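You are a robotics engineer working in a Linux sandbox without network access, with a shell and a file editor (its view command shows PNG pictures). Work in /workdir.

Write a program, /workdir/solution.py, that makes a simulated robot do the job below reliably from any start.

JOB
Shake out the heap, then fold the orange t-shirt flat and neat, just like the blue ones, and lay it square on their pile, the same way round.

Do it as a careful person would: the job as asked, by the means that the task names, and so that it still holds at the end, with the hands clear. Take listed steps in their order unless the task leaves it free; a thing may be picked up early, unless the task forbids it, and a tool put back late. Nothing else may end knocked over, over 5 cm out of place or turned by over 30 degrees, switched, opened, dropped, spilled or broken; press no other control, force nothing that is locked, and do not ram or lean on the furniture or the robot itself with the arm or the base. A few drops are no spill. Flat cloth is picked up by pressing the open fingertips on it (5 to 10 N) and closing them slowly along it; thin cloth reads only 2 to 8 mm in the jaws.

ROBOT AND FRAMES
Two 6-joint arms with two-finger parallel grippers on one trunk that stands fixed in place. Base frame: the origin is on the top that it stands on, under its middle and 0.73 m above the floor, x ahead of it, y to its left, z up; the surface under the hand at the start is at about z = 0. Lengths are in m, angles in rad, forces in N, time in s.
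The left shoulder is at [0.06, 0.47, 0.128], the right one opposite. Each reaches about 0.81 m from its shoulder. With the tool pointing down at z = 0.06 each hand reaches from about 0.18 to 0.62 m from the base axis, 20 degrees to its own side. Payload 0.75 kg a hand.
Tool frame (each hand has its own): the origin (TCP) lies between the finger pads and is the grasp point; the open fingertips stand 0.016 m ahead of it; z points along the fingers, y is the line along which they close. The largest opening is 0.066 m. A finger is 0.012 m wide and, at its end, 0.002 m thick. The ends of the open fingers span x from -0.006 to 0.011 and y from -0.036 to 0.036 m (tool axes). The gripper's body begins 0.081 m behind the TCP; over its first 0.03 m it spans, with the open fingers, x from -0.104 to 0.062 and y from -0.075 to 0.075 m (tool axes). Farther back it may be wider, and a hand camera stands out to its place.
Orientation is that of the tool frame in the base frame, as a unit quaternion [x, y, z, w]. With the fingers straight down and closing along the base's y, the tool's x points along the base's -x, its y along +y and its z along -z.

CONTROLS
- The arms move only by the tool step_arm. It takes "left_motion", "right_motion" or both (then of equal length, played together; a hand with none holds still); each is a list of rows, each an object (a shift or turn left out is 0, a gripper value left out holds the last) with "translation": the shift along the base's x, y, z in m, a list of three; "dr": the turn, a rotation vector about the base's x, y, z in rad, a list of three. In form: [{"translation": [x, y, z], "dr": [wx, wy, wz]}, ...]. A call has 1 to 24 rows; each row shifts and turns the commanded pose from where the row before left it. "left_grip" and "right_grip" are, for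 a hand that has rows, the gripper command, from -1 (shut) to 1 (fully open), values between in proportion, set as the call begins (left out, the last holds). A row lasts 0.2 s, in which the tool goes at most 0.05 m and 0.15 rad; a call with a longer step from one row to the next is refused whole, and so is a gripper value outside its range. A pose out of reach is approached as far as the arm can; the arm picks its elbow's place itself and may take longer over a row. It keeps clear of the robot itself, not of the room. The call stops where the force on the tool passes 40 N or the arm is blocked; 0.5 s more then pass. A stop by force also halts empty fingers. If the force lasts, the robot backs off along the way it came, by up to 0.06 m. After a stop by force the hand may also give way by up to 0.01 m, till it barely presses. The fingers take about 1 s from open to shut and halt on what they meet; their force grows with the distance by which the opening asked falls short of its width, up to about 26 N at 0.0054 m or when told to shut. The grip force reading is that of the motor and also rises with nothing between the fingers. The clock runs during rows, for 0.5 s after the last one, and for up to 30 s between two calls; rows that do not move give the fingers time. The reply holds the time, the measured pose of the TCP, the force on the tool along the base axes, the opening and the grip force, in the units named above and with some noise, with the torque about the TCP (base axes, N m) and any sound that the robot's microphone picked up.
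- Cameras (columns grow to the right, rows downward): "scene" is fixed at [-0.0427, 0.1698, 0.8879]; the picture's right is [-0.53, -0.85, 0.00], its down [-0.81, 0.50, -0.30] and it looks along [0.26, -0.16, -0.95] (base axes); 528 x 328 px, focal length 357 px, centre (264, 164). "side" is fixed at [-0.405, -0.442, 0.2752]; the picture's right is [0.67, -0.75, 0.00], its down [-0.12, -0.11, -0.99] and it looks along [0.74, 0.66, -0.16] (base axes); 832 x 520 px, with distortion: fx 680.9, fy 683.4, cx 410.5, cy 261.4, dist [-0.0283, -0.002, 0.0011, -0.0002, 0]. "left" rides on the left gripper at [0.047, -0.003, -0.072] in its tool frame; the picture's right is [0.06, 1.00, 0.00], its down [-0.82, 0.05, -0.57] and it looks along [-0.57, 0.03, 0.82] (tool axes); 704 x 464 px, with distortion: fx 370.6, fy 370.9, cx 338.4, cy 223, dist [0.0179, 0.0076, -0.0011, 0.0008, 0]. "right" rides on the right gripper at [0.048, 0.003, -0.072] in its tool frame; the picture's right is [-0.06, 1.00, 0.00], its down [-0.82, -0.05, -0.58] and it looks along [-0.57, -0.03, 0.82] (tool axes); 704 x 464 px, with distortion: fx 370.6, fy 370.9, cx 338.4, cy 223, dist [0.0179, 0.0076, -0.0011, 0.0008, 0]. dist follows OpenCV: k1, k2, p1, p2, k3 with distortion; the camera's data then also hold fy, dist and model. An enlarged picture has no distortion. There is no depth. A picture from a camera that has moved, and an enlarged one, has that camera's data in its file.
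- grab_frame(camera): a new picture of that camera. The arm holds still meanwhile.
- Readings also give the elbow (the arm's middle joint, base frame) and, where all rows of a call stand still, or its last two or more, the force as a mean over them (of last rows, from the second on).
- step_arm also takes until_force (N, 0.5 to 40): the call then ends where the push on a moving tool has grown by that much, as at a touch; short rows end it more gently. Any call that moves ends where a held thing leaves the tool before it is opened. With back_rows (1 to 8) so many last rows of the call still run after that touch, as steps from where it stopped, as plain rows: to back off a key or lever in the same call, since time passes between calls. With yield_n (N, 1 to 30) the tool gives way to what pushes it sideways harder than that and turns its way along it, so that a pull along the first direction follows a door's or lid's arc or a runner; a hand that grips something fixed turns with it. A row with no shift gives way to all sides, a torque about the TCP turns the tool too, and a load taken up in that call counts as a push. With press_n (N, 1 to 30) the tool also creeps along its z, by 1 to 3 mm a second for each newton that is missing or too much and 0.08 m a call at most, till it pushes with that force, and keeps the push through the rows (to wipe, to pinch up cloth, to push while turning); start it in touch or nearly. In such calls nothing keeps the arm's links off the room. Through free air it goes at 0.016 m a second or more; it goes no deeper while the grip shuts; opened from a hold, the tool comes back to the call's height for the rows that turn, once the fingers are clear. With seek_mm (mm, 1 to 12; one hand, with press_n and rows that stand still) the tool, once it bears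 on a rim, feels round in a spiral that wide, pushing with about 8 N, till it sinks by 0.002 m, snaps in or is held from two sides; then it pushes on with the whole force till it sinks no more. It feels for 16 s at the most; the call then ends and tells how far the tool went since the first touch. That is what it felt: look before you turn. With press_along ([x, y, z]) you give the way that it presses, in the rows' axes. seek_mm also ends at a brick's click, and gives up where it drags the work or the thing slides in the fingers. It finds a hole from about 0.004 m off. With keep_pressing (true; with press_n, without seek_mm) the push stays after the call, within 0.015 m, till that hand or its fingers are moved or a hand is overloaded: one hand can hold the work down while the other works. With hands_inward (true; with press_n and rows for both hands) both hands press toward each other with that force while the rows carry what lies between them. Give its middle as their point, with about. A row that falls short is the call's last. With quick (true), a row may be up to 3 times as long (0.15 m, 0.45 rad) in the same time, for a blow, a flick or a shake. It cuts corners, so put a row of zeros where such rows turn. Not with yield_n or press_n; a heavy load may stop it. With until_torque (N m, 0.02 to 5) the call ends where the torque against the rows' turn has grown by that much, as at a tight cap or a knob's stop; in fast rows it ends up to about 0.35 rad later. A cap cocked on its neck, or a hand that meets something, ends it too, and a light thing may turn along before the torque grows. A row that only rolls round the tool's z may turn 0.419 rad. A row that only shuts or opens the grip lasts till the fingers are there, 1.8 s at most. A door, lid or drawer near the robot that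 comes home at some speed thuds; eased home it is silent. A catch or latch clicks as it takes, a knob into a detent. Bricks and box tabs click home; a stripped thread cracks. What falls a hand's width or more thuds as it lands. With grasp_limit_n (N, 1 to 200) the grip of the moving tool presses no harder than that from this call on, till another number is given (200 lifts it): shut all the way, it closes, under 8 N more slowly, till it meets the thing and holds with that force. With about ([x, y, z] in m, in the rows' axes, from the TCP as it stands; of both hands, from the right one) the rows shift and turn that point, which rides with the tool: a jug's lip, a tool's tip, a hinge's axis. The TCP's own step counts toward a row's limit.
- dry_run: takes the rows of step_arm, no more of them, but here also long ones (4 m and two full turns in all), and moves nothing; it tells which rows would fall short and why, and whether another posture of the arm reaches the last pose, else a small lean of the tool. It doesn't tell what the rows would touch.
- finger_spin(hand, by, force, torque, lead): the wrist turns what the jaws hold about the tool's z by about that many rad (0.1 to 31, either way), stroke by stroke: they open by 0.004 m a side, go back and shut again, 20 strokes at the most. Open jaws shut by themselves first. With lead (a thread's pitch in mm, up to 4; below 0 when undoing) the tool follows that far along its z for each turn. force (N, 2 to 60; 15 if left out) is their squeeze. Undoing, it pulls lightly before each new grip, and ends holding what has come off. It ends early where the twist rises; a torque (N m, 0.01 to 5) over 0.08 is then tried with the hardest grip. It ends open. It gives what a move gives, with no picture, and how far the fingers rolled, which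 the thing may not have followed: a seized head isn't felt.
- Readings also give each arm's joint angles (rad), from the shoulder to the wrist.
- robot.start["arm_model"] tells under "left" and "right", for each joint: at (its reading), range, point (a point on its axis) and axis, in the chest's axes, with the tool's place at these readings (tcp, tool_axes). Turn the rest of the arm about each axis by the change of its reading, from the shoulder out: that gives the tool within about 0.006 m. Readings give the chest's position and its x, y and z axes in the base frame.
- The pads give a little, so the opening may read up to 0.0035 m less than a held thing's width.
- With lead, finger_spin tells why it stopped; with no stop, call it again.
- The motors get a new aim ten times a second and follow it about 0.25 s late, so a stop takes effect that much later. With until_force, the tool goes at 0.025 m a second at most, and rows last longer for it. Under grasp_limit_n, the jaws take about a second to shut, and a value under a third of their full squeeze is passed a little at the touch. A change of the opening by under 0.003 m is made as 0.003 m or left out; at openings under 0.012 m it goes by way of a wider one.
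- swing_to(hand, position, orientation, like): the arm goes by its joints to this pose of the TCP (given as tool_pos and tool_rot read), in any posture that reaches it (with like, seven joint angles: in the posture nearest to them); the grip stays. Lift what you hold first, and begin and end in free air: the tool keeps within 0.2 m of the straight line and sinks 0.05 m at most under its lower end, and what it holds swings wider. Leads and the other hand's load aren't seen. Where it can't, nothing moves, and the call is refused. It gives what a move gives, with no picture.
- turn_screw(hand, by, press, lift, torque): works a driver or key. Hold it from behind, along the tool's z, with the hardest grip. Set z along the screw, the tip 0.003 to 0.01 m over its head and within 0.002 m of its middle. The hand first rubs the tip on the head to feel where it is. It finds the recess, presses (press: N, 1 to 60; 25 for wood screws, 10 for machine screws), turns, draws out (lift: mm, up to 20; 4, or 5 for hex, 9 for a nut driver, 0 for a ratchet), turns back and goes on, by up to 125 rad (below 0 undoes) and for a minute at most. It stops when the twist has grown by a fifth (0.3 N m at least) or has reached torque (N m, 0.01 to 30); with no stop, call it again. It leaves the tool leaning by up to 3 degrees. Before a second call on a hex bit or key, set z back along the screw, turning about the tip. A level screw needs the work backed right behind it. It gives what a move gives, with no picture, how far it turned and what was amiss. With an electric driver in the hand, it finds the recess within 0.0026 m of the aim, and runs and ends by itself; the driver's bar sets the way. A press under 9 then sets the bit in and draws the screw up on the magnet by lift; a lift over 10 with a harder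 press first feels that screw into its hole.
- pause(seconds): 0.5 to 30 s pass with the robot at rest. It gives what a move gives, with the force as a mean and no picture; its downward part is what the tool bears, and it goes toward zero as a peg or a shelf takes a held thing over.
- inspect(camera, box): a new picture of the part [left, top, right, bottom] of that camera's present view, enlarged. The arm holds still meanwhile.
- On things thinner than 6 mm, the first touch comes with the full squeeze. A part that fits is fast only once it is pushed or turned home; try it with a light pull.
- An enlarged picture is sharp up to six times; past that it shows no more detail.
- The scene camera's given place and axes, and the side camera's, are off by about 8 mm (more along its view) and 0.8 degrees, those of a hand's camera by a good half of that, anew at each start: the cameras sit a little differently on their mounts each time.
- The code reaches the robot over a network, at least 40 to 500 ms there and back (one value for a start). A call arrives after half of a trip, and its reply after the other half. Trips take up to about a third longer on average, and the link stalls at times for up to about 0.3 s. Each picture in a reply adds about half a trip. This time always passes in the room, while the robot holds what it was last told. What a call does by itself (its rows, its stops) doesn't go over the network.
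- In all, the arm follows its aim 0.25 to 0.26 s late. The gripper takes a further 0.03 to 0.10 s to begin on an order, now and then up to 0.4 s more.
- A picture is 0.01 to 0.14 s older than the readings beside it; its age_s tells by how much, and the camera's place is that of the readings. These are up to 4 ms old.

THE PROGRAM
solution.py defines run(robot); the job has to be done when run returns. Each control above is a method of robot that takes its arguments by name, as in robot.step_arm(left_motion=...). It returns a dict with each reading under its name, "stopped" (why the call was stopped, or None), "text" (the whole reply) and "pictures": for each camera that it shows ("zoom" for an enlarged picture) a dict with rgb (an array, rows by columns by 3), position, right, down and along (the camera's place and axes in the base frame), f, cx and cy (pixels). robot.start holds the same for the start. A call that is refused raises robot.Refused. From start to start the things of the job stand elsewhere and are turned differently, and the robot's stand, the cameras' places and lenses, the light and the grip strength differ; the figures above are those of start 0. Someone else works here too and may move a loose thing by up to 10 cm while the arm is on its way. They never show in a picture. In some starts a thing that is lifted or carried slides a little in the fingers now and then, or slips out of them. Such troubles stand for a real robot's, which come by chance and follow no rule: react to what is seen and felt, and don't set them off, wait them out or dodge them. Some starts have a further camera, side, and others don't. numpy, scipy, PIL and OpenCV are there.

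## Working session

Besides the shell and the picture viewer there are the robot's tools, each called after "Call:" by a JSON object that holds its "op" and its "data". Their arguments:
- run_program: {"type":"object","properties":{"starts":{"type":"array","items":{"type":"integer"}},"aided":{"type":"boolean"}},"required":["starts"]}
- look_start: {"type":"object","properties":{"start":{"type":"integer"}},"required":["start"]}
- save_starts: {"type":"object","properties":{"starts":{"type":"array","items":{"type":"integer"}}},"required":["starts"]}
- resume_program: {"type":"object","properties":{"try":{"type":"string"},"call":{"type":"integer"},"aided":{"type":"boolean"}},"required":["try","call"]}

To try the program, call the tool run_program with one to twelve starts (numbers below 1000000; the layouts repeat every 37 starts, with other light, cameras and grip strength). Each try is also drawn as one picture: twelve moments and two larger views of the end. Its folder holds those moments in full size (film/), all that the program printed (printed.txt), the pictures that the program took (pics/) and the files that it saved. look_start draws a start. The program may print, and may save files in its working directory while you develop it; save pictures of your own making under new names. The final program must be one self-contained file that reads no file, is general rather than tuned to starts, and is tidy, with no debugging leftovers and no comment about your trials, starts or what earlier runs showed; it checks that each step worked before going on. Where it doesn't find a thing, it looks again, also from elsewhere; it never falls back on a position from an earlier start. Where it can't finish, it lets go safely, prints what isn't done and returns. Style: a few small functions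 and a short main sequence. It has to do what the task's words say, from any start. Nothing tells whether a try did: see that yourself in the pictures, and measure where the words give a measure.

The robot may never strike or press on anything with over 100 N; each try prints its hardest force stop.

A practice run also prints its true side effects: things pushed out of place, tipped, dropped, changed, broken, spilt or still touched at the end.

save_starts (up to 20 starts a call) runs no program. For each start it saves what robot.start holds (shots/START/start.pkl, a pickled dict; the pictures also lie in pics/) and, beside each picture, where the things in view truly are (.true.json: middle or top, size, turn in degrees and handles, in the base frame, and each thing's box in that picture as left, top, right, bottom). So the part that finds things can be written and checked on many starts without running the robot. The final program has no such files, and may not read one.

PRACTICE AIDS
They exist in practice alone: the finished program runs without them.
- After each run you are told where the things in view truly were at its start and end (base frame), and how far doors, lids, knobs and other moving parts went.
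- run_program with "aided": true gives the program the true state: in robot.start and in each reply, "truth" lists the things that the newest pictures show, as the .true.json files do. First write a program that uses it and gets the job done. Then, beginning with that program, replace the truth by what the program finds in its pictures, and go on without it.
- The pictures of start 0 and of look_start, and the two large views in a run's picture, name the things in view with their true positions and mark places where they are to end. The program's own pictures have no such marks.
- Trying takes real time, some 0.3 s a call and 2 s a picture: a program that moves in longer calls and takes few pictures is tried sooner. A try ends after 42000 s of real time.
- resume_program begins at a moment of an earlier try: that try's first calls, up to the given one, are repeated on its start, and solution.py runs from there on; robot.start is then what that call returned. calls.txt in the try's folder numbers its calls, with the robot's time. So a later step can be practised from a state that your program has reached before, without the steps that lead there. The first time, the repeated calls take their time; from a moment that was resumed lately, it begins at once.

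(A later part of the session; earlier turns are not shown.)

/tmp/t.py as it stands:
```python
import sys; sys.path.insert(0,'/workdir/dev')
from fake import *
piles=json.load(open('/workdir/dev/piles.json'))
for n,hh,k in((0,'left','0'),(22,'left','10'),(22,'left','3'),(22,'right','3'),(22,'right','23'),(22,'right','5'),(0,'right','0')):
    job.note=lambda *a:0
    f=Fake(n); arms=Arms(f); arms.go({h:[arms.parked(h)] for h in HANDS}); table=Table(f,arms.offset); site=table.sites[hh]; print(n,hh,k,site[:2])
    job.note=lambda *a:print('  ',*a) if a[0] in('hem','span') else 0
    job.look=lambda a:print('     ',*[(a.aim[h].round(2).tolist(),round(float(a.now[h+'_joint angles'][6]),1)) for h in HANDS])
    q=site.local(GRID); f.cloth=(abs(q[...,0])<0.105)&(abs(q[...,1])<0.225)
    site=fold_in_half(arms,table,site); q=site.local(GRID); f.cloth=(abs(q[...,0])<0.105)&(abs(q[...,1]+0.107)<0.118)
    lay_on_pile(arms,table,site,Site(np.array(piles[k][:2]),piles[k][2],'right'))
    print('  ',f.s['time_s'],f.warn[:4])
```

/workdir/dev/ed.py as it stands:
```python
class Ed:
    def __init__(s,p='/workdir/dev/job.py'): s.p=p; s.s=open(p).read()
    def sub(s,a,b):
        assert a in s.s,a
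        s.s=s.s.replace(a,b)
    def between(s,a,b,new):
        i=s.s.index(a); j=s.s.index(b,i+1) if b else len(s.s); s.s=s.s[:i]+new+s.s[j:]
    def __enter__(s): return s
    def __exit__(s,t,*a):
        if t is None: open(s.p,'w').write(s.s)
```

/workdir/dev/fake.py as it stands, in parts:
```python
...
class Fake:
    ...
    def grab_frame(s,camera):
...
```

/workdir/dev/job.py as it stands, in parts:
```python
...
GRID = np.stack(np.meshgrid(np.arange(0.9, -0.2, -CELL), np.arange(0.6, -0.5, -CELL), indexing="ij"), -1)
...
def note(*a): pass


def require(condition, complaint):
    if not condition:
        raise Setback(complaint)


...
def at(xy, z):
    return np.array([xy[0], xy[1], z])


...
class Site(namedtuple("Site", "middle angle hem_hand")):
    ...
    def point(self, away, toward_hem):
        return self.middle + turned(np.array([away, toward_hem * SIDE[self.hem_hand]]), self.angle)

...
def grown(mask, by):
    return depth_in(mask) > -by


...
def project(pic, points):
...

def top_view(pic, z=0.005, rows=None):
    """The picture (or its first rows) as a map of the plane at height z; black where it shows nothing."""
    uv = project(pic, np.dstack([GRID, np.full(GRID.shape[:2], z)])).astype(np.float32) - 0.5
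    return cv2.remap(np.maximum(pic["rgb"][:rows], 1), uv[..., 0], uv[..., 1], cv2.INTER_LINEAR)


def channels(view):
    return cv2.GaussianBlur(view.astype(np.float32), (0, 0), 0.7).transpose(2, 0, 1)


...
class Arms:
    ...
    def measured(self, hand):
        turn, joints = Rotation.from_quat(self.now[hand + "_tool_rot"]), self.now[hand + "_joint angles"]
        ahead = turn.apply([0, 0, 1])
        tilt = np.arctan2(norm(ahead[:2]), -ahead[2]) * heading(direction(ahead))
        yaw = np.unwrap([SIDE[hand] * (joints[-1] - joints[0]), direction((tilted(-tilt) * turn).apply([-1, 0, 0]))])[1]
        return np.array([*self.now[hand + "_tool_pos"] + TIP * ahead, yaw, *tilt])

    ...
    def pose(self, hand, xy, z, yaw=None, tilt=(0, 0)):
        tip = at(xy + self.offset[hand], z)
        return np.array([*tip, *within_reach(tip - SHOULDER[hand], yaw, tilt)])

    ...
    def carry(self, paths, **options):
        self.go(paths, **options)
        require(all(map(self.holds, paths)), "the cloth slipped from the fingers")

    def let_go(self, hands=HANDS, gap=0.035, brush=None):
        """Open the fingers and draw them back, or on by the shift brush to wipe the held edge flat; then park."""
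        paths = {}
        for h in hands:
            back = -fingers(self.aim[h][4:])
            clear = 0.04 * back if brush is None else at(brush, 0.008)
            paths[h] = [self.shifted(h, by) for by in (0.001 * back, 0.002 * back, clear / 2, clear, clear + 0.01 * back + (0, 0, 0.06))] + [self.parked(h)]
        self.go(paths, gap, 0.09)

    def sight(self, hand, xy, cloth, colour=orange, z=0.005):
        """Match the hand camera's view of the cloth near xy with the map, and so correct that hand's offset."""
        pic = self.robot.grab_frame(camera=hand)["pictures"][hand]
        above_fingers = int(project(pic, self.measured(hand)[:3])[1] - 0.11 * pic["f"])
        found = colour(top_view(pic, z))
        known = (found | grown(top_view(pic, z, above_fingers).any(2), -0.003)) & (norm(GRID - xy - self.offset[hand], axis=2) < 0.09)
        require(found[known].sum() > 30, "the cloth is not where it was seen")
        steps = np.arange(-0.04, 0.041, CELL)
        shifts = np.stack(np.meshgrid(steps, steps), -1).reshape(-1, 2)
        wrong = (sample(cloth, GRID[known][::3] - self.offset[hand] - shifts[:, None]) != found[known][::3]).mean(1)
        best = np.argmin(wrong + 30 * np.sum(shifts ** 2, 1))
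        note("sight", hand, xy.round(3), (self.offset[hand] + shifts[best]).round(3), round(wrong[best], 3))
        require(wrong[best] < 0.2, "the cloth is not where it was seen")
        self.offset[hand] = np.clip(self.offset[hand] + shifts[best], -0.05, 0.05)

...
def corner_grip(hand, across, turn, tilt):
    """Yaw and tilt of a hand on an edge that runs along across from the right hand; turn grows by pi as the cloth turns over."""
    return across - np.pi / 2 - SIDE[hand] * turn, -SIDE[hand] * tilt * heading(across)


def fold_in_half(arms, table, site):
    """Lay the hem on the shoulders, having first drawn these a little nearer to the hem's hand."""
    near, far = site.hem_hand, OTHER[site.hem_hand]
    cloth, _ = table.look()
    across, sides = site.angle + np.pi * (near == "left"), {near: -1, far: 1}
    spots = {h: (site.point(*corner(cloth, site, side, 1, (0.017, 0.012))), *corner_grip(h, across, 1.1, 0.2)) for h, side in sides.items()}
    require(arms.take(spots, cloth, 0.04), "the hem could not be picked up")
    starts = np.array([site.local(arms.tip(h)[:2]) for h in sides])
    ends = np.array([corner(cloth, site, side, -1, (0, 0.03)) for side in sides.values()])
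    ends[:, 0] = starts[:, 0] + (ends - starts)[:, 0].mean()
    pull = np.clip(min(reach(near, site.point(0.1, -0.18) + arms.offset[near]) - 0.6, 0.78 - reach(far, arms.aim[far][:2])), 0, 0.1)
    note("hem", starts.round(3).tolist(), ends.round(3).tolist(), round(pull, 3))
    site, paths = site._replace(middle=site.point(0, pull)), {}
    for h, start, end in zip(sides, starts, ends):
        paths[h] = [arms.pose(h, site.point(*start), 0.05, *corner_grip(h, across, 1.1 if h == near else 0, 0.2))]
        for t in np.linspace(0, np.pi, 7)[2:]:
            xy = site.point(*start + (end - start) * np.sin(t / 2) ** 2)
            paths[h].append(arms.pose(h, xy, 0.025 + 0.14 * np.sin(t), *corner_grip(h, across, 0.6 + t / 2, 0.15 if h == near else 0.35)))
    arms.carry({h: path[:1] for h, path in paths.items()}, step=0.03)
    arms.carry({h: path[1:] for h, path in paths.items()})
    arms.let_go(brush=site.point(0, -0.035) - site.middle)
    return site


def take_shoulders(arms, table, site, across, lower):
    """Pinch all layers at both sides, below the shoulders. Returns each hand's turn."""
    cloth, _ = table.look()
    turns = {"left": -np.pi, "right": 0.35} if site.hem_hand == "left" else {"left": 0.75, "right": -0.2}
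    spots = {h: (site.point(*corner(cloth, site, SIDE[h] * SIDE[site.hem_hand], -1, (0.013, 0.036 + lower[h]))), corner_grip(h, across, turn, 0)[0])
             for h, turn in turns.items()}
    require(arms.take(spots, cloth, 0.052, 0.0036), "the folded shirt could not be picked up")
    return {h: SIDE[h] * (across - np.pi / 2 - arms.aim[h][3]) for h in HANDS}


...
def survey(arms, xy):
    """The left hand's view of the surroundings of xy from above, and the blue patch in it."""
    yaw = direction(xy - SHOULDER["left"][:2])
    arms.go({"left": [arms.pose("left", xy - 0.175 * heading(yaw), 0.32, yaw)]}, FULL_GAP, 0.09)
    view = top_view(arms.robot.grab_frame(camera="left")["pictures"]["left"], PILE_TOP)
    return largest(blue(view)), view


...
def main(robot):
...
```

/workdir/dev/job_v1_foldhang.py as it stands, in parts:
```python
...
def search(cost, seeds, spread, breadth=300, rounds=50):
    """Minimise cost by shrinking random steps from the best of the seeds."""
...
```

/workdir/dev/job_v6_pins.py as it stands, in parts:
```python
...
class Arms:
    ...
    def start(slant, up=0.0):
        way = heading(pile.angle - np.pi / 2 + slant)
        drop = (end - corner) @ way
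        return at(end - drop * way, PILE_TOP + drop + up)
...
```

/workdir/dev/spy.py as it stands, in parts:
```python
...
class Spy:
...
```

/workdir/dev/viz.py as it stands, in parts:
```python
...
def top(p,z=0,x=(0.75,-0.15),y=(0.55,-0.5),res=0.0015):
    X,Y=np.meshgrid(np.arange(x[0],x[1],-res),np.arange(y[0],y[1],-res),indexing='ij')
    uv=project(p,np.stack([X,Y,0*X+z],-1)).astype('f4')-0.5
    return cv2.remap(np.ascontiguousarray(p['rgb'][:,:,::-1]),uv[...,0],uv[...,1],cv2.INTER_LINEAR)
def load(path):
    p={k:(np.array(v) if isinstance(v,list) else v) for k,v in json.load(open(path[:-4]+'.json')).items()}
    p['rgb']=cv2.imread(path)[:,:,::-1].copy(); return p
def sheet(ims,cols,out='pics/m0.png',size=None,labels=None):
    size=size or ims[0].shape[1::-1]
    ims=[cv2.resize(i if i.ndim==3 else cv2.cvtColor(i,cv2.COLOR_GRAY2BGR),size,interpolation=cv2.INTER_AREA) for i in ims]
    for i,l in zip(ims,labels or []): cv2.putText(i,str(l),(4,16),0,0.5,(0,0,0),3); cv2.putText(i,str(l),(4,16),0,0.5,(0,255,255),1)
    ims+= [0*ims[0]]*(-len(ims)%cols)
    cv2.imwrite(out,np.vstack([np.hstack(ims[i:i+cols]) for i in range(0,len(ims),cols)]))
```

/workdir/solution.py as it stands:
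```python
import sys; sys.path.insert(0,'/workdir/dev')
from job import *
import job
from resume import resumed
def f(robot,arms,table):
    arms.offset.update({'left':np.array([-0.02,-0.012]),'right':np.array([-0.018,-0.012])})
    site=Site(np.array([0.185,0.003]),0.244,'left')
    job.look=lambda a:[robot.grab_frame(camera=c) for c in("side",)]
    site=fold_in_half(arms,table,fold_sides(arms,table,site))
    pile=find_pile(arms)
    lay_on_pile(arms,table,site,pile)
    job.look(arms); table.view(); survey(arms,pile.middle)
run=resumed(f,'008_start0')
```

View /workdir/pics/m0.png

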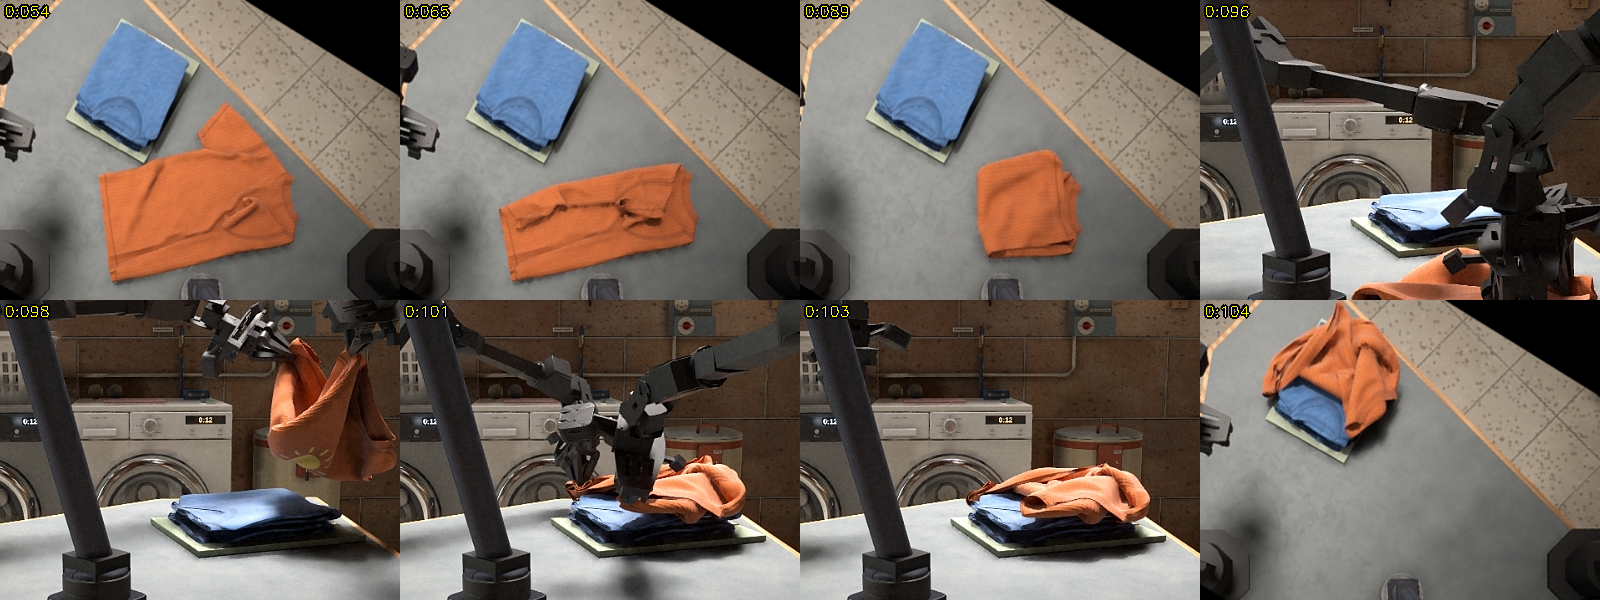

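```bash
cd /workdir; cat > dev/tt.py <<'E'
"""tt.py RUN [from]: truth key points in the base frame, cm"""
import sys,json,re,numpy as np
r=sys.argv[1]; last=None; n=0; f=lambda p:'(%.1f %.1f %.1f)'%tuple(100*np.array(p))
for l in open(f'/workdir/runs/{r}/log.txt'):
    if re.match(r'\d+ ',l): n=int(l.split()[0])
    if 'TRUTH' in l and n>=int((sys.argv+[0])[2]):
        t=json.loads(l.split('TRUTH')[1]); c=np.array(t['own_corners'])
        if last is None or np.linalg.norm(c-last)>0.006: print(n,'hem',f(c[0]),f(c[1]),'d=%.1f'%(100*np.linalg.norm(c[0]-c[1])),'slv',f(c[2]),f(c[3]),'neck',f(t['neck']),t['top_z']); last=c
E
for r in 030 012; do echo $r; python3 dev/tt.py ${r}_start0; done; python3 - <<'E'
import glob,re,collections
C=collections.Counter()
for f in glob.glob('/workdir/runs/0*/log.txt'):
    t0=0
    for l in open(f):
        m=re.search(r' t=([\d.]+)',l)
        if not m: continue
        t=float(m[1])
        if 'grip=-1.0' in l and 'press_n' in l:
            v=re.findall(r'n=(\d+) g=([\d.]+)',l)
            if v:
                C[round(t-t0),tuple(int(n)>20 for n,g in v)]+=1
                if t-t0>4.5: print(f.split('/')[3],round(t-t0,1),v,end='; ')
        t0=t
print(C)
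E
sed -n '/^def fold_in_half/,/^def main/p' dev/job_v1_foldhang.py
```

```text
030
0 hem (2.4 19.3 1.4) (28.7 23.9 0.5) d=26.7 slv (46.3 -7.6 0.3) (-0.4 -16.8 3.3) neck (22.7 -23.1 0.2) 0.056
1 hem (4.4 20.6 0.4) (28.6 23.9 0.6) d=24.4 slv (46.2 -7.7 0.3) (20.4 -12.0 0.2) neck (22.7 -23.1 0.2) 0.026
2 hem (6.1 21.0 0.7) (29.6 24.5 0.6) d=23.8 slv (46.8 -7.5 0.3) (23.8 -11.7 0.6) neck (24.3 -22.7 0.2) 0.035
7 hem (6.1 21.0 0.7) (29.8 24.4 0.1) d=24.0 slv (47.0 -7.4 0.1) (23.8 -11.7 0.6) neck (24.3 -22.7 0.2) 0.035
8 hem (6.2 21.0 0.7) (28.2 23.9 0.1) d=22.2 slv (45.9 -8.0 0.1) (23.8 -11.7 0.5) neck (24.5 -22.4 0.2) 0.035
9 hem (6.2 21.0 0.7) (19.3 20.2 2.3) d=13.2 slv (20.7 -13.8 2.6) (23.7 -11.6 0.5) neck (24.4 -22.6 0.2) 0.051
10 hem (6.2 21.0 0.7) (18.2 20.6 2.2) d=12.1 slv (20.7 -14.0 3.4) (23.8 -11.6 0.5) neck (24.4 -22.6 0.2) 0.048
15 hem (6.2 21.1 0.6) (18.4 21.0 1.8) d=12.3 slv (20.7 -13.7 3.6) (23.8 -11.6 0.5) neck (24.4 -22.6 0.2) 0.044
16 hem (7.1 21.8 0.7) (20.0 20.6 1.6) d=13.0 slv (20.7 -13.5 3.6) (23.7 -11.5 0.5) neck (24.3 -22.5 0.2) 0.044
17 hem (5.7 26.3 4.1) (19.0 24.6 3.5) d=13.4 slv (19.0 -8.9 3.6) (22.1 -6.9 0.5) neck (22.5 -18.0 0.2) 0.062
18 hem (16.0 -16.7 2.3) (34.2 -13.4 0.2) d=18.6 slv (18.9 -10.4 2.9) (22.6 -8.0 0.5) neck (21.8 -18.8 0.2) 0.046
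19 hem (17.1 -16.9 1.5) (34.2 -13.3 0.2) d=17.5 slv (18.8 -10.3 3.0) (22.5 -8.1 0.5) neck (21.6 -19.0 0.2) 0.042
35 hem (16.9 -17.0 1.4) (34.5 -13.7 0.2) d=17.9 slv (18.8 -10.6 2.8) (22.7 -8.4 0.5) neck (21.4 -19.2 0.2) 0.043
36 hem (18.2 -18.3 0.4) (35.2 -13.3 0.2) d=17.7 slv (18.6 -11.6 2.5) (22.2 -9.2 0.5) neck (20.6 -19.7 0.2) 0.043
38 hem (67.8 3.1 9.2) (67.4 15.2 28.3) d=22.6 slv (62.6 6.6 10.1) (57.7 9.0 17.7) neck (56.2 -2.3 22.6) 0.315
39 hem (65.7 3.7 7.9) (67.3 15.2 28.2) d=23.4 slv (60.8 7.4 9.6) (56.4 9.9 17.7) neck (54.1 -1.6 21.7) 0.315
40 hem (63.6 13.7 11.3) (47.4 28.2 7.4) d=22.1 slv (58.4 10.2 8.9) (48.9 15.3 8.1) neck (42.3 6.2 8.3) 0.116
42 hem (64.4 14.4 9.5) (48.3 29.0 6.9) d=21.9 slv (59.0 9.9 7.9) (49.1 15.1 8.2) neck (42.8 5.5 8.2) 0.11
012
0 hem (3.7 19.8 1.2) (13.5 17.9 2.3) d=10.0 slv (19.0 -13.6 3.6) (22.1 -12.0 0.5) neck (23.7 -22.9 0.2) 0.042
5 hem (3.8 19.8 0.4) (13.6 18.4 2.2) d=10.1 slv (19.0 -13.6 3.6) (22.1 -12.0 0.5) neck (23.7 -22.9 0.2) 0.042
6 hem (2.8 19.4 0.3) (13.7 18.9 2.2) d=11.1 slv (19.1 -13.4 3.7) (22.1 -11.9 0.5) neck (23.7 -22.9 0.2) 0.042
7 hem (13.4 -18.4 1.5) (24.6 -18.0 4.1) d=11.5 slv (18.3 -14.3 2.3) (22.1 -12.0 0.5) neck (23.7 -22.9 0.2) 0.045
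8 hem (13.7 -17.2 2.9) (24.6 -19.9 3.1) d=11.2 slv (18.4 -13.9 2.5) (22.2 -11.7 0.5) neck (23.5 -22.7 0.2) 0.053
14 hem (13.1 -15.9 3.1) (24.0 -19.6 3.0) d=11.5 slv (17.9 -13.2 2.6) (22.0 -11.3 0.5) neck (22.7 -22.3 0.2) 0.056
15 hem (34.5 10.1 10.1) (45.7 30.2 9.6) d=23.0 slv (39.2 24.7 13.3) (37.9 19.3 21.0) neck (34.5 16.6 11.9) 0.349
16 hem (33.7 9.6 10.2) (45.6 29.5 9.5) d=23.2 slv (39.3 23.8 13.4) (37.9 19.4 21.0) neck (35.0 16.2 11.9) 0.349
17 hem (34.0 9.5 10.2) (45.4 29.9 9.5) d=23.4 slv (39.1 24.0 13.4) (37.9 19.3 21.0) neck (34.9 16.2 11.9) 0.349
18 hem (34.8 11.1 4.9) (45.7 32.2 4.3) d=23.8 slv (39.5 26.1 8.2) (38.4 21.2 15.6) neck (35.5 18.2 6.6) 0.297
21 hem (35.2 10.4 0.2) (45.9 30.6 1.9) d=22.9 slv (43.5 23.4 6.4) (48.0 15.9 6.1) neck (37.1 16.8 5.6) 0.089
030_start0 6.7 [('8', '0.004'), ('4', '0.0068')]; 030_start0 6.7 [('4', '0.0068'), ('26', '0.0037')]; Counter({(3, (True, True)): 7, (3, (False, True)): 4, (3, (True,)): 2, (4, (True, True)): 2, (3, (False, False)): 1, (3, (True, False)): 1, (2, (True, True)): 1, (2, (False,)): 1, (7, (False, False)): 1, (7, (False, True)): 1, (4, (False, True)): 1})
def fold_in_half(arms, table, site):
    site, _ = take_corners(arms, table, site, site.hem_hand, Site.yaw)
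    held = {h: site.local(arms.tip(h)[:2]) for h in HANDS}
    note("held", held)
    arms.carry({h: [arms.pose(h, site.point(a, 0.015 + (b - 0.015) * np.cos(t)), 0.025 + 0.65 * b * np.sin(t), site.yaw(h))
                    for t in np.linspace(0, np.pi, 9)[1:]] for h, (a, b) in held.items()})
    arms.let_go()
    return site


def lay_on_pile(arms, table, site, pile):
    """Lift the shirt by its folded end, which turns its front up, and draw it onto the pile."""
    def across(s):
        return s.angle + np.pi * (s.hem_hand == "right")
    yaws = {"left": -1.2, "right": 0.0}
    site, half = take_corners(arms, table, site, OTHER[site.hem_hand], lambda s, h: across(s) + yaws[h])
    middle, span = (arms.tip("left") + arms.tip("right"))[:2] / 2, norm(arms.tip("left") - arms.tip("right"))
    ends = {h: pile.point(SIDE[h] * span / 2, 0.11) for h in HANDS}

    def hanging(h, slant, above):
        way = heading(pile.angle - np.pi / 2 + slant)
        drop = (ends[h] - pile.point(-0.107, -0.122)) @ way
        return at(ends[h] - drop * way, PILE_TOP + drop + above)
    slant = next((s for s in np.arange(0, 0.45, 0.02) if norm(hanging("right", s, 0.01) - SHOULDER["right"]) < 0.795), 0.45)
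    note("slant", slant, "span", span)
    up = {h: [arms.pose(h, arms.tip(h)[:2] + (0.06, 0), 0.3, across(site) + yaws[h])] for h in HANDS}
    for t in np.linspace(0, 1, 5)[1:]:
        angle = across(site) + t * (pile.angle + slant - across(site))
        centre = (1 - t) * (middle + (0.06, 0)) + t * np.mean([hanging(h, slant, 0)[:2] for h in HANDS], 0)
        for h in HANDS:
            up[h].append(arms.pose(h, centre + SIDE[h] * span / 2 * heading(angle) - 0.02 * heading(pile.angle), 0.335, angle + yaws[h]))
    arms.carry(up)
    look(arms)
    for way in (lambda h: [hanging(h, slant, 0.02), hanging(h, slant, -0.005)], lambda h: [at(ends[h], PILE_TOP + 0.02)]):
        arms.carry({h: [arms.pose(h, p[:2], p[2], pile.angle + yaws[h]) for p in way(h)] for h in HANDS}, step=0.03)
        look(arms)
    arms.let_go()


def look(arms): pass


def main(robot):
```

```bash
cd /workdir; ls runs/030_start0/pics/*.png | xargs -n1 basename | tr '\n' ' '; python3 - <<'E'
import sys; sys.path.insert(0,'/workdir/dev')
from viz import *
d='/workdir/runs/030_start0/pics/'
ims=[top(load(d+f'{n}_scene.png'),z=0.015,x=(0.42,0.0),y=(0.32,-0.31),res=0.001) for n in('054','065','089')]
fs=sorted(glob.glob(d+'*_left.png')+glob.glob(d+'*_right.png'))
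sel=[fs[i] for i in (2,3,8,9,10)]
ims+=[cv2.imread(f) for f in sel]
ims.append(cv2.imread(sorted(glob.glob('/workdir/runs/030_start0/film/*.png'))[5]))
sheet(ims,3,'/workdir/pics/m0.png',size=(528,350),labels=['a','b','c']+[os.path.basename(f) for f in sel])
E
ls runs/030_start0/film; sed -n 41,44p runs/030_start0/calls.txt | cut -c1-300
```

```text
054_scene.png 056_left.png 057_right.png 065_scene.png 067_left.png 068_right.png 077_left.png 080_left.png 082_left.png 084_left.png 087_left.png 089_scene.png 091_left.png 092_right.png 096_side.png 098_side.png 101_side.png 103_side.png 104_scene.png 106_left.png 00_80s.png
01_85s.png
02_93s.png
03_100s.png
04_114s.png
05_115s.png
06_132s.png
07_140s.png
08_151s.png
09_164s.png
10_180s.png
11_182s.png
41 100.2 s step_arm
42 106.9 s step_arm
43 109.8 s step_arm
44 114.4 s step_arm
```

View /workdir/pics/m0.png

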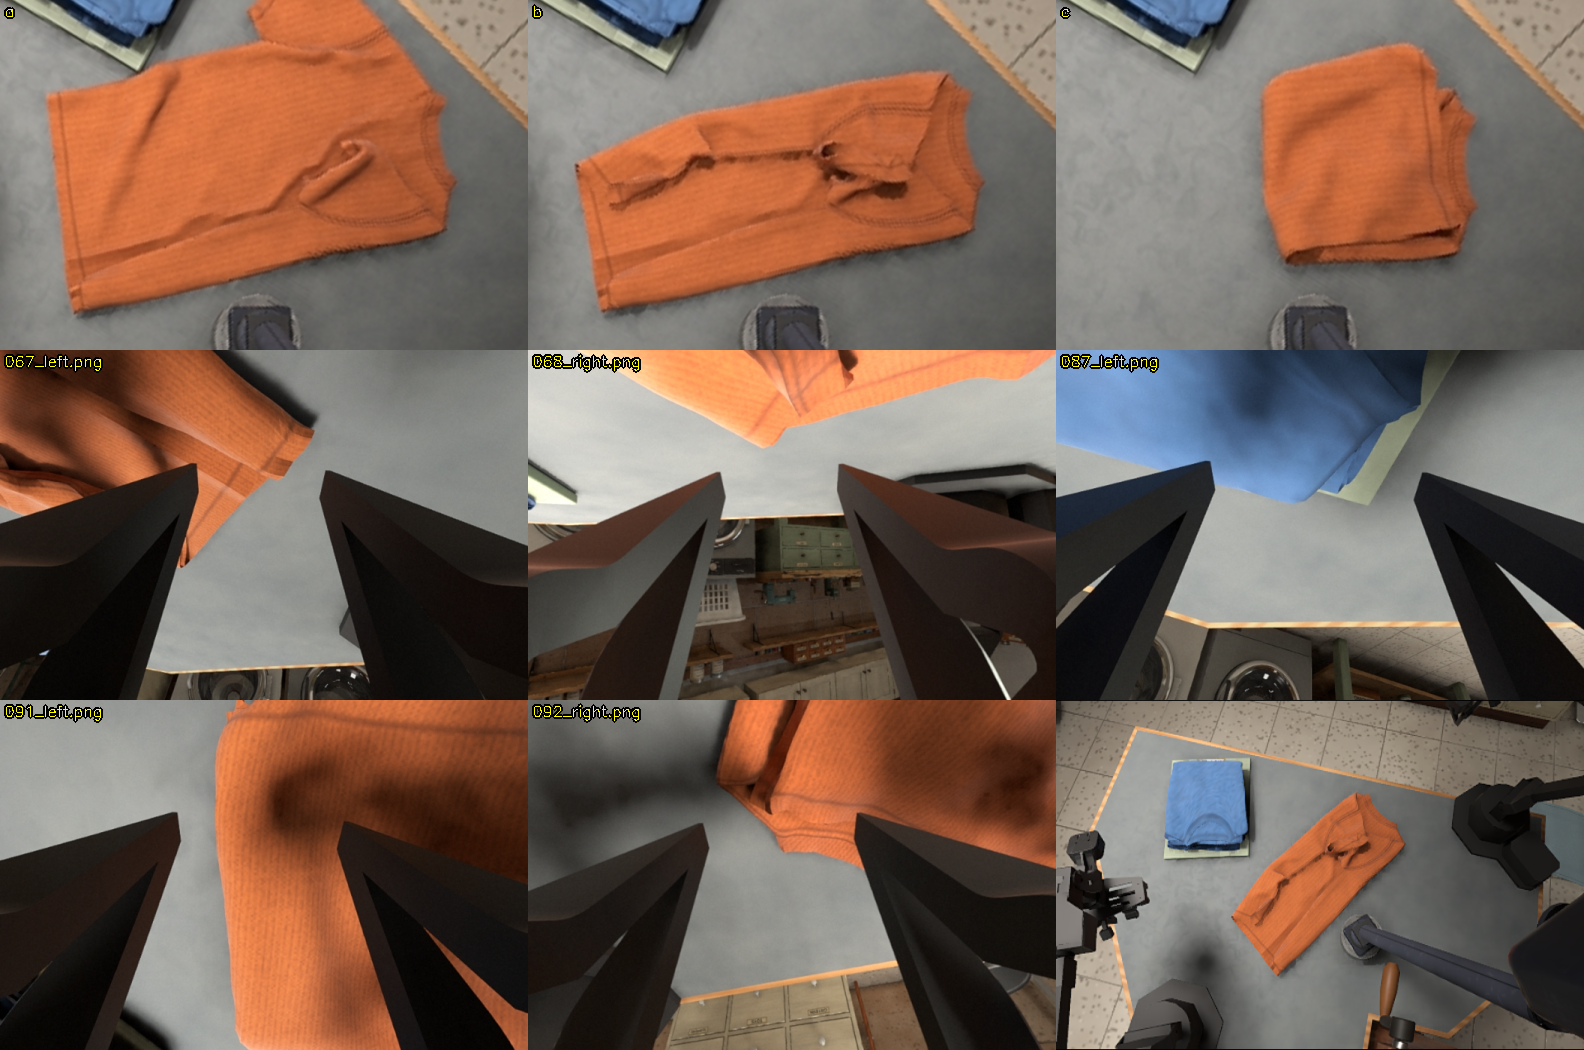

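```bash
cd /workdir; cat > /tmp/e.py <<'E'
from ed import Ed
with Ed() as e:
    e.between('def top_view(','def channels(','''def top_view(pic, z=0.005, part=True):
    """The picture (or a part of it) as a map of the plane at height z; black where it shows nothing."""
    uv = project(pic, np.dstack([GRID, np.full(GRID.shape[:2], z)])).astype(np.float32) - 0.5
    return cv2.remap(np.maximum(pic["rgb"], 1) * part, uv[..., 0], uv[..., 1], cv2.INTER_LINEAR)


''')
    e.between('        above_fingers = int(','        require(found[known]','''        u, v = project(pic, self.measured(hand)[:3])
        rows, columns = np.indices(pic["rgb"].shape[:2])[..., None]
        clear = (rows < v - 0.11 * pic["f"]) | (abs(columns - u) < (5 * self.now[hand + "_finger_gap"] - 0.06) * pic["f"])
        found = colour(top_view(pic, z))
        known = grown(top_view(pic, z, clear).any(2), -0.003) & (norm(GRID - xy - self.offset[hand], axis=2) < 0.08)
''')
    e.sub('at(brush, 0.008)','at(brush, 0.012)')
    e.sub('(0.017, 0.012)','(0.018, 0.016)')
    e.between('''        for t in np.linspace(0, np.pi, 7)[2:]:''','''    arms.carry({h: path[:1]''','''        for part, z, turn, inward in (0.2, 0.1, 1.2, 0), (0.55, 0.085, 1.9, 0.005), (0.9, 0.055, 2.2, 0.012), (1, 0.027, 2.2, 0):
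            xy = site.point(*start + (end - start) * part - (sides[h] * inward, 0))
            paths[h].append(arms.pose(h, xy, z, *corner_grip(h, across, turn, 0.3 if h == near else 0.6)))
''')
    e.sub('(0.013, 0.036 + lower[h])','(0.022, 0.036 + lower[h])')
    e.sub('cloth, 0.052, 0.0036)','cloth, 0.06, 0.0045)')
E
PYTHONPATH=dev python3 /tmp/e.py; python3 /tmp/t.py | grep '^   [0-9]'; python3 dev/fake.py 0l 22r 2>&1 | tail -5; cat > dev/batch.py <<'E'
import sys, traceback; sys.path.insert(0,'/workdir/dev')
import job
from spy import Spy
def run(robot):
    robot=Spy(robot,limit=270); job.note=robot.note
    job.look=lambda a:[robot.grab_frame(camera=c) for c in("side",) if c in robot.start["pictures"]]
    lay=job.lay_on_pile
    def lay2(arms,table,site,pile):
        lay(arms,table,site,pile); job.survey(arms,pile.middle); robot.note('DONE')
    job.lay_on_pile=lay2
    try: job.main(robot)
    except Exception: robot.note('EXC',traceback.format_exc()[-400:])
E
cp dev/batch.py solution.py
```

```text
   39.1 []
   41.5 []
   40.4 []
   41.8 []
   41.8 [(32.5, 'r', [0.6, 0.23, -0.0, 0.58], [0.61, 0.08, 0.3]), (34.0, 'r', [0.6, 0.22, -0.0, 0.58], [0.61, 0.09, 0.28]), (34.0, 'r', [0.6, 0.23, -0.0, 0.59], [0.61, 0.09, 0.25])]
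   42.4 []
   41.0 []
0l t 129.1 cpu 4 ['site left [ 0.217 -0.034 -0.04 ] 0.0', 'site left [ 0.205 -0.002  0.208] 1.4'] 0 []
22r t 129.9 cpu 4 ['site right [ 0.209  0.01  -0.251] 1.4'] 0 []
```

Call:
{"op": "run_program", "data": {"starts": [3,4,5,6,9,12,13,15,16,19,22,23], "aided": true}}

```text
start 3: the program ran to its end; ended at 273 s after 129 calls; force stops 0; side effects: none; picture: runs/031_start3/film.png
truly, at the start (base frame, m): orange t-shirt middle [0.208, -0.038, 0.036], its own corners (two of the hem, then the upper outer ends) [[0.257, -0.096, 0.002], [0.188, -0.05, 0.002], [0.271, 0.049, 0.001], [0.192, -0.134, 0.001]], the middle of its top edge [0.184, 0.07, 0.001], 17% lying open; folded blue t-shirt middle [0.555, 0.255, 0.043], turned 45.0 degrees; folded blue t-shirt middle [0.555, 0.267, 0.022], turned 43.0 degrees; guest laundry board middle [0.561, 0.256, 0.007], turned 44.0 degrees
truly, at the end (base frame, m): orange t-shirt middle [0.184, -0.04, 0.015], its own corners (two of the hem, then the upper outer ends) [[0.096, -0.134, 0.004], [0.37, -0.056, 0.001], [0.108, 0.23, 0.006], [0.072, -0.159, 0.009]], the middle of its top edge [0.127, -0.006, 0.009], 40% lying open; folded blue t-shirt middle [0.555, 0.255, 0.043], turned 45.0 degrees; folded blue t-shirt middle [0.555, 0.267, 0.022], turned 43.0 degrees; guest laundry board middle [0.561, 0.256, 0.007], turned 44.0 degrees
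truly, parts that move: airer winch crank turns from 0 (shut) to 1440 (open) degrees: 0 at the start, 0 to 0 on the way, 0 at the end

start 4: the program ran to its end; ended at 187 s after 97 calls; force stops 0; side effects: none; picture: runs/031_start4/film.png
truly, at the start (base frame, m): orange t-shirt middle [0.138, -0.108, 0.036], its own corners (two of the hem, then the upper outer ends) [[0.186, -0.167, 0.002], [0.117, -0.121, 0.002], [0.201, -0.022, 0.001], [0.121, -0.205, 0.001]], the middle of its top edge [0.114, -0.001, 0.001], 17% lying open; folded blue t-shirt middle [0.507, 0.178, 0.043], turned 52.0 degrees; folded blue t-shirt middle [0.498, 0.188, 0.022], turned 50.0 degrees; guest laundry board middle [0.513, 0.18, 0.007], turned 51.0 degrees
truly, at the end (base frame, m): orange t-shirt middle [0.516, 0.15, 0.07], its own corners (two of the hem, then the upper outer ends) [[0.392, 0.154, 0.055], [0.453, 0.049, 0.002], [0.531, 0.237, 0.055], [0.524, 0.158, 0.064]], the middle of its top edge [0.437, 0.253, 0.055], 28% lying open; folded blue t-shirt middle [0.507, 0.178, 0.043], turned 52.0 degrees; folded blue t-shirt middle [0.498, 0.188, 0.022], turned 50.0 degrees; guest laundry board middle [0.513, 0.18, 0.007], turned 51.0 degrees
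truly, parts that move: airer winch crank turns from 0 (shut) to 1440 (open) degrees: 0 at the start, 0 to 0 on the way, 0 at the end

start 5: the program ran to its end; ended at 74 s after 35 calls; force stops 0; side effects: none; picture: runs/031_start5/film.png
truly, at the start (base frame, m): orange t-shirt middle [0.23, -0.033, 0.036], its own corners (two of the hem, then the upper outer ends) [[0.182, 0.025, 0.002], [0.25, -0.021, 0.002], [0.167, -0.12, 0.001], [0.247, 0.064, 0.001]], the middle of its top edge [0.254, -0.141, 0.001], 18% lying open; folded blue t-shirt middle [0.555, 0.254, 0.043], turned 34.0 degrees; folded blue t-shirt middle [0.56, 0.27, 0.022], turned 32.0 degrees; guest laundry board middle [0.561, 0.254, 0.007], turned 33.0 degrees
truly, at the end (base frame, m): orange t-shirt middle [0.229, 0.091, 0.012], its own corners (two of the hem, then the upper outer ends) [[0.469, 0.052, 0.009], [0.304, 0.222, 0.022], [0.229, 0.28, 0.022], [0.146, -0.008, 0.001]], the middle of its top edge [0.21, 0.021, 0.006], 51% lying open; folded blue t-shirt middle [0.555, 0.254, 0.043], turned 34.0 degrees; folded blue t-shirt middle [0.56, 0.27, 0.022], turned 32.0 degrees; guest laundry board middle [0.561, 0.254, 0.007], turned 33.0 degrees

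start 6: the program ran to its end; ended at 259 s after 120 calls; force stops 1, the hardest at 52 N; side effects: none; picture: runs/031_start6/film.png
truly, at the start (base frame, m): orange t-shirt middle [0.215, -0.026, 0.036], its own corners (two of the hem, then the upper outer ends) [[0.132, -0.009, 0.004], [0.213, 0.061, 0.001], [0.27, -0.013, 0.009], [0.229, -0.051, 0.001]], the middle of its top edge [0.261, -0.056, 0.015], 15% lying open; folded blue t-shirt middle [0.557, 0.228, 0.043], turned 43.0 degrees; folded blue t-shirt middle [0.558, 0.242, 0.022], turned 40.0 degrees; guest laundry board middle [0.563, 0.229, 0.007], turned 42.0 degrees
truly, at the end (base frame, m): orange t-shirt middle [0.58, 0.168, 0.062], its own corners (two of the hem, then the upper outer ends) [[0.415, 0.214, 0.079], [0.525, 0.307, 0.061], [0.727, 0.051, -0.003], [0.597, 0.206, 0.079]], the middle of its top edge [0.548, 0.199, 0.076], 29% lying open; folded blue t-shirt middle [0.533, 0.222, 0.043], turned 55.0 degrees; folded blue t-shirt middle [0.557, 0.241, 0.022], turned 41.0 degrees; guest laundry board middle [0.563, 0.229, 0.007], turned 42.0 degrees
truly, parts that move: airer winch crank turns from 0 (shut) to 1440 (open) degrees: 0 at the start, 0 to 0 on the way, 0 at the end

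start 9: the program ran to its end; ended at 260 s after 136 calls; force stops 0; side effects: none; picture: runs/031_start9/film.png
truly, at the start (base frame, m): orange t-shirt middle [0.067, -0.179, 0.036], its own corners (two of the hem, then the upper outer ends) [[0.115, -0.238, 0.002], [0.047, -0.191, 0.002], [0.13, -0.093, 0.001], [0.05, -0.276, 0.001]], the middle of its top edge [0.043, -0.071, 0.001], 17% lying open; folded blue t-shirt middle [0.425, 0.111, 0.043], turned 56.0 degrees; folded blue t-shirt middle [0.415, 0.119, 0.022], turned 53.0 degrees; guest laundry board middle [0.431, 0.113, 0.007], turned 55.0 degrees
truly, at the end (base frame, m): orange t-shirt middle [0.45, 0.09, 0.078], its own corners (two of the hem, then the upper outer ends) [[0.479, 0.039, 0.061], [0.379, 0.226, 0.055], [0.527, 0.092, 0.119], [0.348, 0.078, 0.054]], the middle of its top edge [0.431, 0.123, 0.085], 23% lying open; folded blue t-shirt middle [0.428, 0.114, 0.043], turned 56.0 degrees; folded blue t-shirt middle [0.415, 0.12, 0.022], turned 53.0 degrees; guest laundry board middle [0.431, 0.113, 0.007], turned 55.0 degrees

start 12: the program ran to its end; ended at 271 s after 120 calls; force stops 0; side effects: gl tee is still touched; picture: runs/031_start12/film.png
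truly, at the start (base frame, m): orange t-shirt middle [0.144, -0.097, 0.036], its own corners (two of the hem, then the upper outer ends) [[0.061, -0.08, 0.004], [0.142, -0.009, 0.001], [0.199, -0.084, 0.009], [0.158, -0.121, 0.001]], the middle of its top edge [0.191, -0.126, 0.015], 15% lying open; folded blue t-shirt middle [0.503, 0.169, 0.043], turned 37.0 degrees; folded blue t-shirt middle [0.508, 0.186, 0.022], turned 35.0 degrees; guest laundry board middle [0.509, 0.17, 0.007], turned 36.0 degrees
truly, at the end (base frame, m): orange t-shirt middle [0.189, -0.126, 0.04], its own corners (two of the hem, then the upper outer ends) [[0.19, -0.059, 0.002], [0.1, -0.04, 0.002], [0.128, -0.001, 0.006], [0.28, -0.067, 0.004]], the middle of its top edge [0.253, -0.154, 0.009], 19% lying open; folded blue t-shirt middle [0.503, 0.169, 0.043], turned 37.0 degrees; folded blue t-shirt middle [0.508, 0.186, 0.022], turned 35.0 degrees; guest laundry board middle [0.509, 0.17, 0.007], turned 36.0 degrees
truly, parts that move: airer winch crank turns from 0 (shut) to 1440 (open) degrees: 0 at the start, 0 to 0 on the way, 0 at the end

start 13: the program ran to its end; ended at 276 s after 129 calls; force stops 0; side effects: gl tee is still touched; picture: runs/031_start13/film.png
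truly, at the start (base frame, m): orange t-shirt middle [0.215, -0.026, 0.036], its own corners (two of the hem, then the upper outer ends) [[0.132, -0.009, 0.004], [0.213, 0.061, 0.001], [0.27, -0.013, 0.009], [0.229, -0.051, 0.001]], the middle of its top edge [0.261, -0.056, 0.015], 15% lying open; folded blue t-shirt middle [0.561, 0.257, 0.043], turned 49.0 degrees; folded blue t-shirt middle [0.555, 0.27, 0.022], turned 47.0 degrees; guest laundry board middle [0.567, 0.259, 0.007], turned 48.0 degrees
truly, at the end (base frame, m): orange t-shirt middle [0.233, 0.031, 0.005], its own corners (two of the hem, then the upper outer ends) [[0.336, -0.225, 0.013], [0.133, -0.196, 0.019], [0.238, 0.131, 0.025], [0.46, 0.137, 0.001]], the middle of its top edge [0.228, 0.251, 0.002], 77% lying open; folded blue t-shirt middle [0.561, 0.257, 0.043], turned 49.0 degrees; guest laundry board middle [0.567, 0.259, 0.007], turned 48.0 degrees; folded blue t-shirt middle [0.555, 0.27, 0.022], turned 47.0 degrees
truly, parts that move: airer winch crank turns from 0 (shut) to 1440 (open) degrees: 0 at the start, 0 to 0 on the way, 0 at the end

start 15: the program ran to its end; ended at 135 s after 63 calls; force stops 0; side effects: none; picture: runs/031_start15/film.png
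truly, at the start (base frame, m): orange t-shirt middle [0.23, -0.033, 0.036], its own corners (two of the hem, then the upper outer ends) [[0.182, 0.025, 0.002], [0.25, -0.021, 0.002], [0.167, -0.12, 0.001], [0.247, 0.064, 0.001]], the middle of its top edge [0.254, -0.141, 0.001], 18% lying open; folded blue t-shirt middle [0.564, 0.241, 0.043], turned 56.0 degrees; folded blue t-shirt middle [0.553, 0.25, 0.022], turned 54.0 degrees; guest laundry board middle [0.569, 0.244, 0.007], turned 55.0 degrees
truly, at the end (base frame, m): orange t-shirt middle [0.246, 0.049, 0.007], its own corners (two of the hem, then the upper outer ends) [[0.494, 0.16, 0.002], [0.441, -0.144, 0.002], [0.08, -0.116, 0.028], [0.17, 0.308, 0.009]], the middle of its top edge [0.214, 0.054, 0.008], 73% lying open; folded blue t-shirt middle [0.564, 0.241, 0.043], turned 56.0 degrees; folded blue t-shirt middle [0.553, 0.25, 0.022], turned 54.0 degrees; guest laundry board middle [0.569, 0.244, 0.007], turned 55.0 degrees
truly, parts that move: airer winch crank turns from 0 (shut) to 1440 (open) degrees: 0 at the start, 0 to 0 on the way, 0 at the end

start 16: the program ran to its end; ended at 271 s after 122 calls; force stops 0; side effects: gl tee is still touched; picture: runs/031_start16/film.png
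truly, at the start (base frame, m): orange t-shirt middle [0.215, -0.026, 0.036], its own corners (two of the hem, then the upper outer ends) [[0.132, -0.009, 0.004], [0.213, 0.061, 0.001], [0.27, -0.013, 0.009], [0.229, -0.051, 0.001]], the middle of its top edge [0.261, -0.056, 0.015], 15% lying open; folded blue t-shirt middle [0.546, 0.241, 0.043], turned 53.0 degrees; folded blue t-shirt middle [0.537, 0.252, 0.022], turned 50.0 degrees; guest laundry board middle [0.552, 0.243, 0.007], turned 51.0 degrees
truly, at the end (base frame, m): orange t-shirt middle [0.232, 0.022, 0.006], its own corners (two of the hem, then the upper outer ends) [[0.283, -0.256, 0.002], [0.063, -0.181, 0.008], [0.245, 0.11, 0.007], [0.385, 0.063, 0.007]], the middle of its top edge [0.271, 0.232, 0.002], 73% lying open; folded blue t-shirt middle [0.546, 0.241, 0.043], turned 53.0 degrees; folded blue t-shirt middle [0.537, 0.252, 0.022], turned 50.0 degrees; guest laundry board middle [0.552, 0.243, 0.007], turned 51.0 degrees
truly, parts that move: airer winch crank turns from 0 (shut) to 1440 (open) degrees: 0 at the start, 0 to 0 on the way, 0 at the end

start 19: the program ran to its end; ended at 175 s after 79 calls; force stops 0; side effects: gl tee is still touched; picture: runs/031_start19/film.png
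truly, at the start (base frame, m): orange t-shirt middle [0.159, -0.104, 0.036], its own corners (two of the hem, then the upper outer ends) [[0.111, -0.045, 0.002], [0.18, -0.092, 0.002], [0.096, -0.19, 0.001], [0.176, -0.007, 0.001]], the middle of its top edge [0.183, -0.212, 0.001], 18% lying open; folded blue t-shirt middle [0.506, 0.177, 0.043], turned 60.0 degrees; folded blue t-shirt middle [0.495, 0.185, 0.022], turned 57.0 degrees; guest laundry board middle [0.511, 0.18, 0.007], turned 58.0 degrees
truly, at the end (base frame, m): orange t-shirt middle [0.194, 0.002, 0.01], its own corners (two of the hem, then the upper outer ends) [[0.096, 0.224, 0.016], [0.207, 0.245, 0.013], [0.232, -0.072, 0.021], [0.258, -0.091, 0.006]], the middle of its top edge [0.27, -0.2, 0.002], 46% lying open; folded blue t-shirt middle [0.495, 0.185, 0.022], turned 57.0 degrees; folded blue t-shirt middle [0.506, 0.177, 0.043], turned 60.0 degrees; guest laundry board middle [0.511, 0.18, 0.007], turned 58.0 degrees
truly, parts that move: airer winch crank turns from 0 (shut) to 1440 (open) degrees: 0 at the start, 0 to 0 on the way, 0 at the end

start 22: the program ran to its end; ended at 272 s after 118 calls; force stops 0; side effects: gl tee is still touched; picture: runs/031_start22/film.png
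truly, at the start (base frame, m): orange t-shirt middle [0.224, -0.044, 0.036], its own corners (two of the hem, then the upper outer ends) [[0.306, -0.062, 0.004], [0.225, -0.132, 0.001], [0.169, -0.058, 0.009], [0.21, -0.02, 0.001]], the middle of its top edge [0.177, -0.015, 0.015], 15% lying open; folded blue t-shirt middle [0.549, 0.246, 0.043], turned 44.0 degrees; folded blue t-shirt middle [0.549, 0.259, 0.022], turned 41.0 degrees; guest laundry board middle [0.555, 0.247, 0.007], turned 42.0 degrees
truly, at the end (base frame, m): orange t-shirt middle [0.184, -0.121, 0.023], its own corners (two of the hem, then the upper outer ends) [[0.273, 0.017, 0.002], [0.151, -0.015, 0.007], [0.12, -0.06, 0.001], [0.264, -0.049, 0.001]], the middle of its top edge [0.159, -0.182, 0.007], 25% lying open; folded blue t-shirt middle [0.549, 0.246, 0.043], turned 44.0 degrees; folded blue t-shirt middle [0.549, 0.259, 0.022], turned 41.0 degrees; guest laundry board middle [0.555, 0.247, 0.007], turned 42.0 degrees
truly, parts that move: airer winch crank turns from 0 (shut) to 1440 (open) degrees: 0 at the start, 0 to 0 on the way, 0 at the end

start 23: the program ran to its end; ended at 186 s after 91 calls; force stops 0; side effects: airer crank is still touched; gl tee is still touched; picture: runs/031_start23/film.png
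truly, at the start (base frame, m): orange t-shirt middle [0.224, -0.044, 0.036], its own corners (two of the hem, then the upper outer ends) [[0.306, -0.062, 0.004], [0.225, -0.132, 0.001], [0.169, -0.058, 0.009], [0.21, -0.02, 0.001]], the middle of its top edge [0.177, -0.015, 0.015], 15% lying open; folded blue t-shirt middle [0.572, 0.238, 0.043], turned 54.0 degrees; folded blue t-shirt middle [0.562, 0.248, 0.022], turned 52.0 degrees; guest laundry board middle [0.578, 0.241, 0.007], turned 53.0 degrees
truly, at the end (base frame, m): orange t-shirt middle [0.125, 0.025, 0.014], its own corners (two of the hem, then the upper outer ends) [[0.1, 0.038, 0.04], [0.199, 0.074, 0.026], [0.128, -0.057, 0.03], [0.103, -0.064, 0.008]], the middle of its top edge [0.084, -0.141, 0.002], 32% lying open; airer winch crank middle [-0.084, 0.197, 0.426], turned to -0.0 degrees (shut 0.0, open 1440.0); folded blue t-shirt middle [0.572, 0.238, 0.043], turned 54.0 degrees; folded blue t-shirt middle [0.562, 0.248, 0.022], turned 52.0 degrees; guest laundry board middle [0.578, 0.241, 0.007], turned 53.0 degrees
truly, parts that move: airer winch crank turns from 0 (shut) to 1440 (open) degrees: 0 at the start, 0 to 0 on the way, -0 at the end
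```

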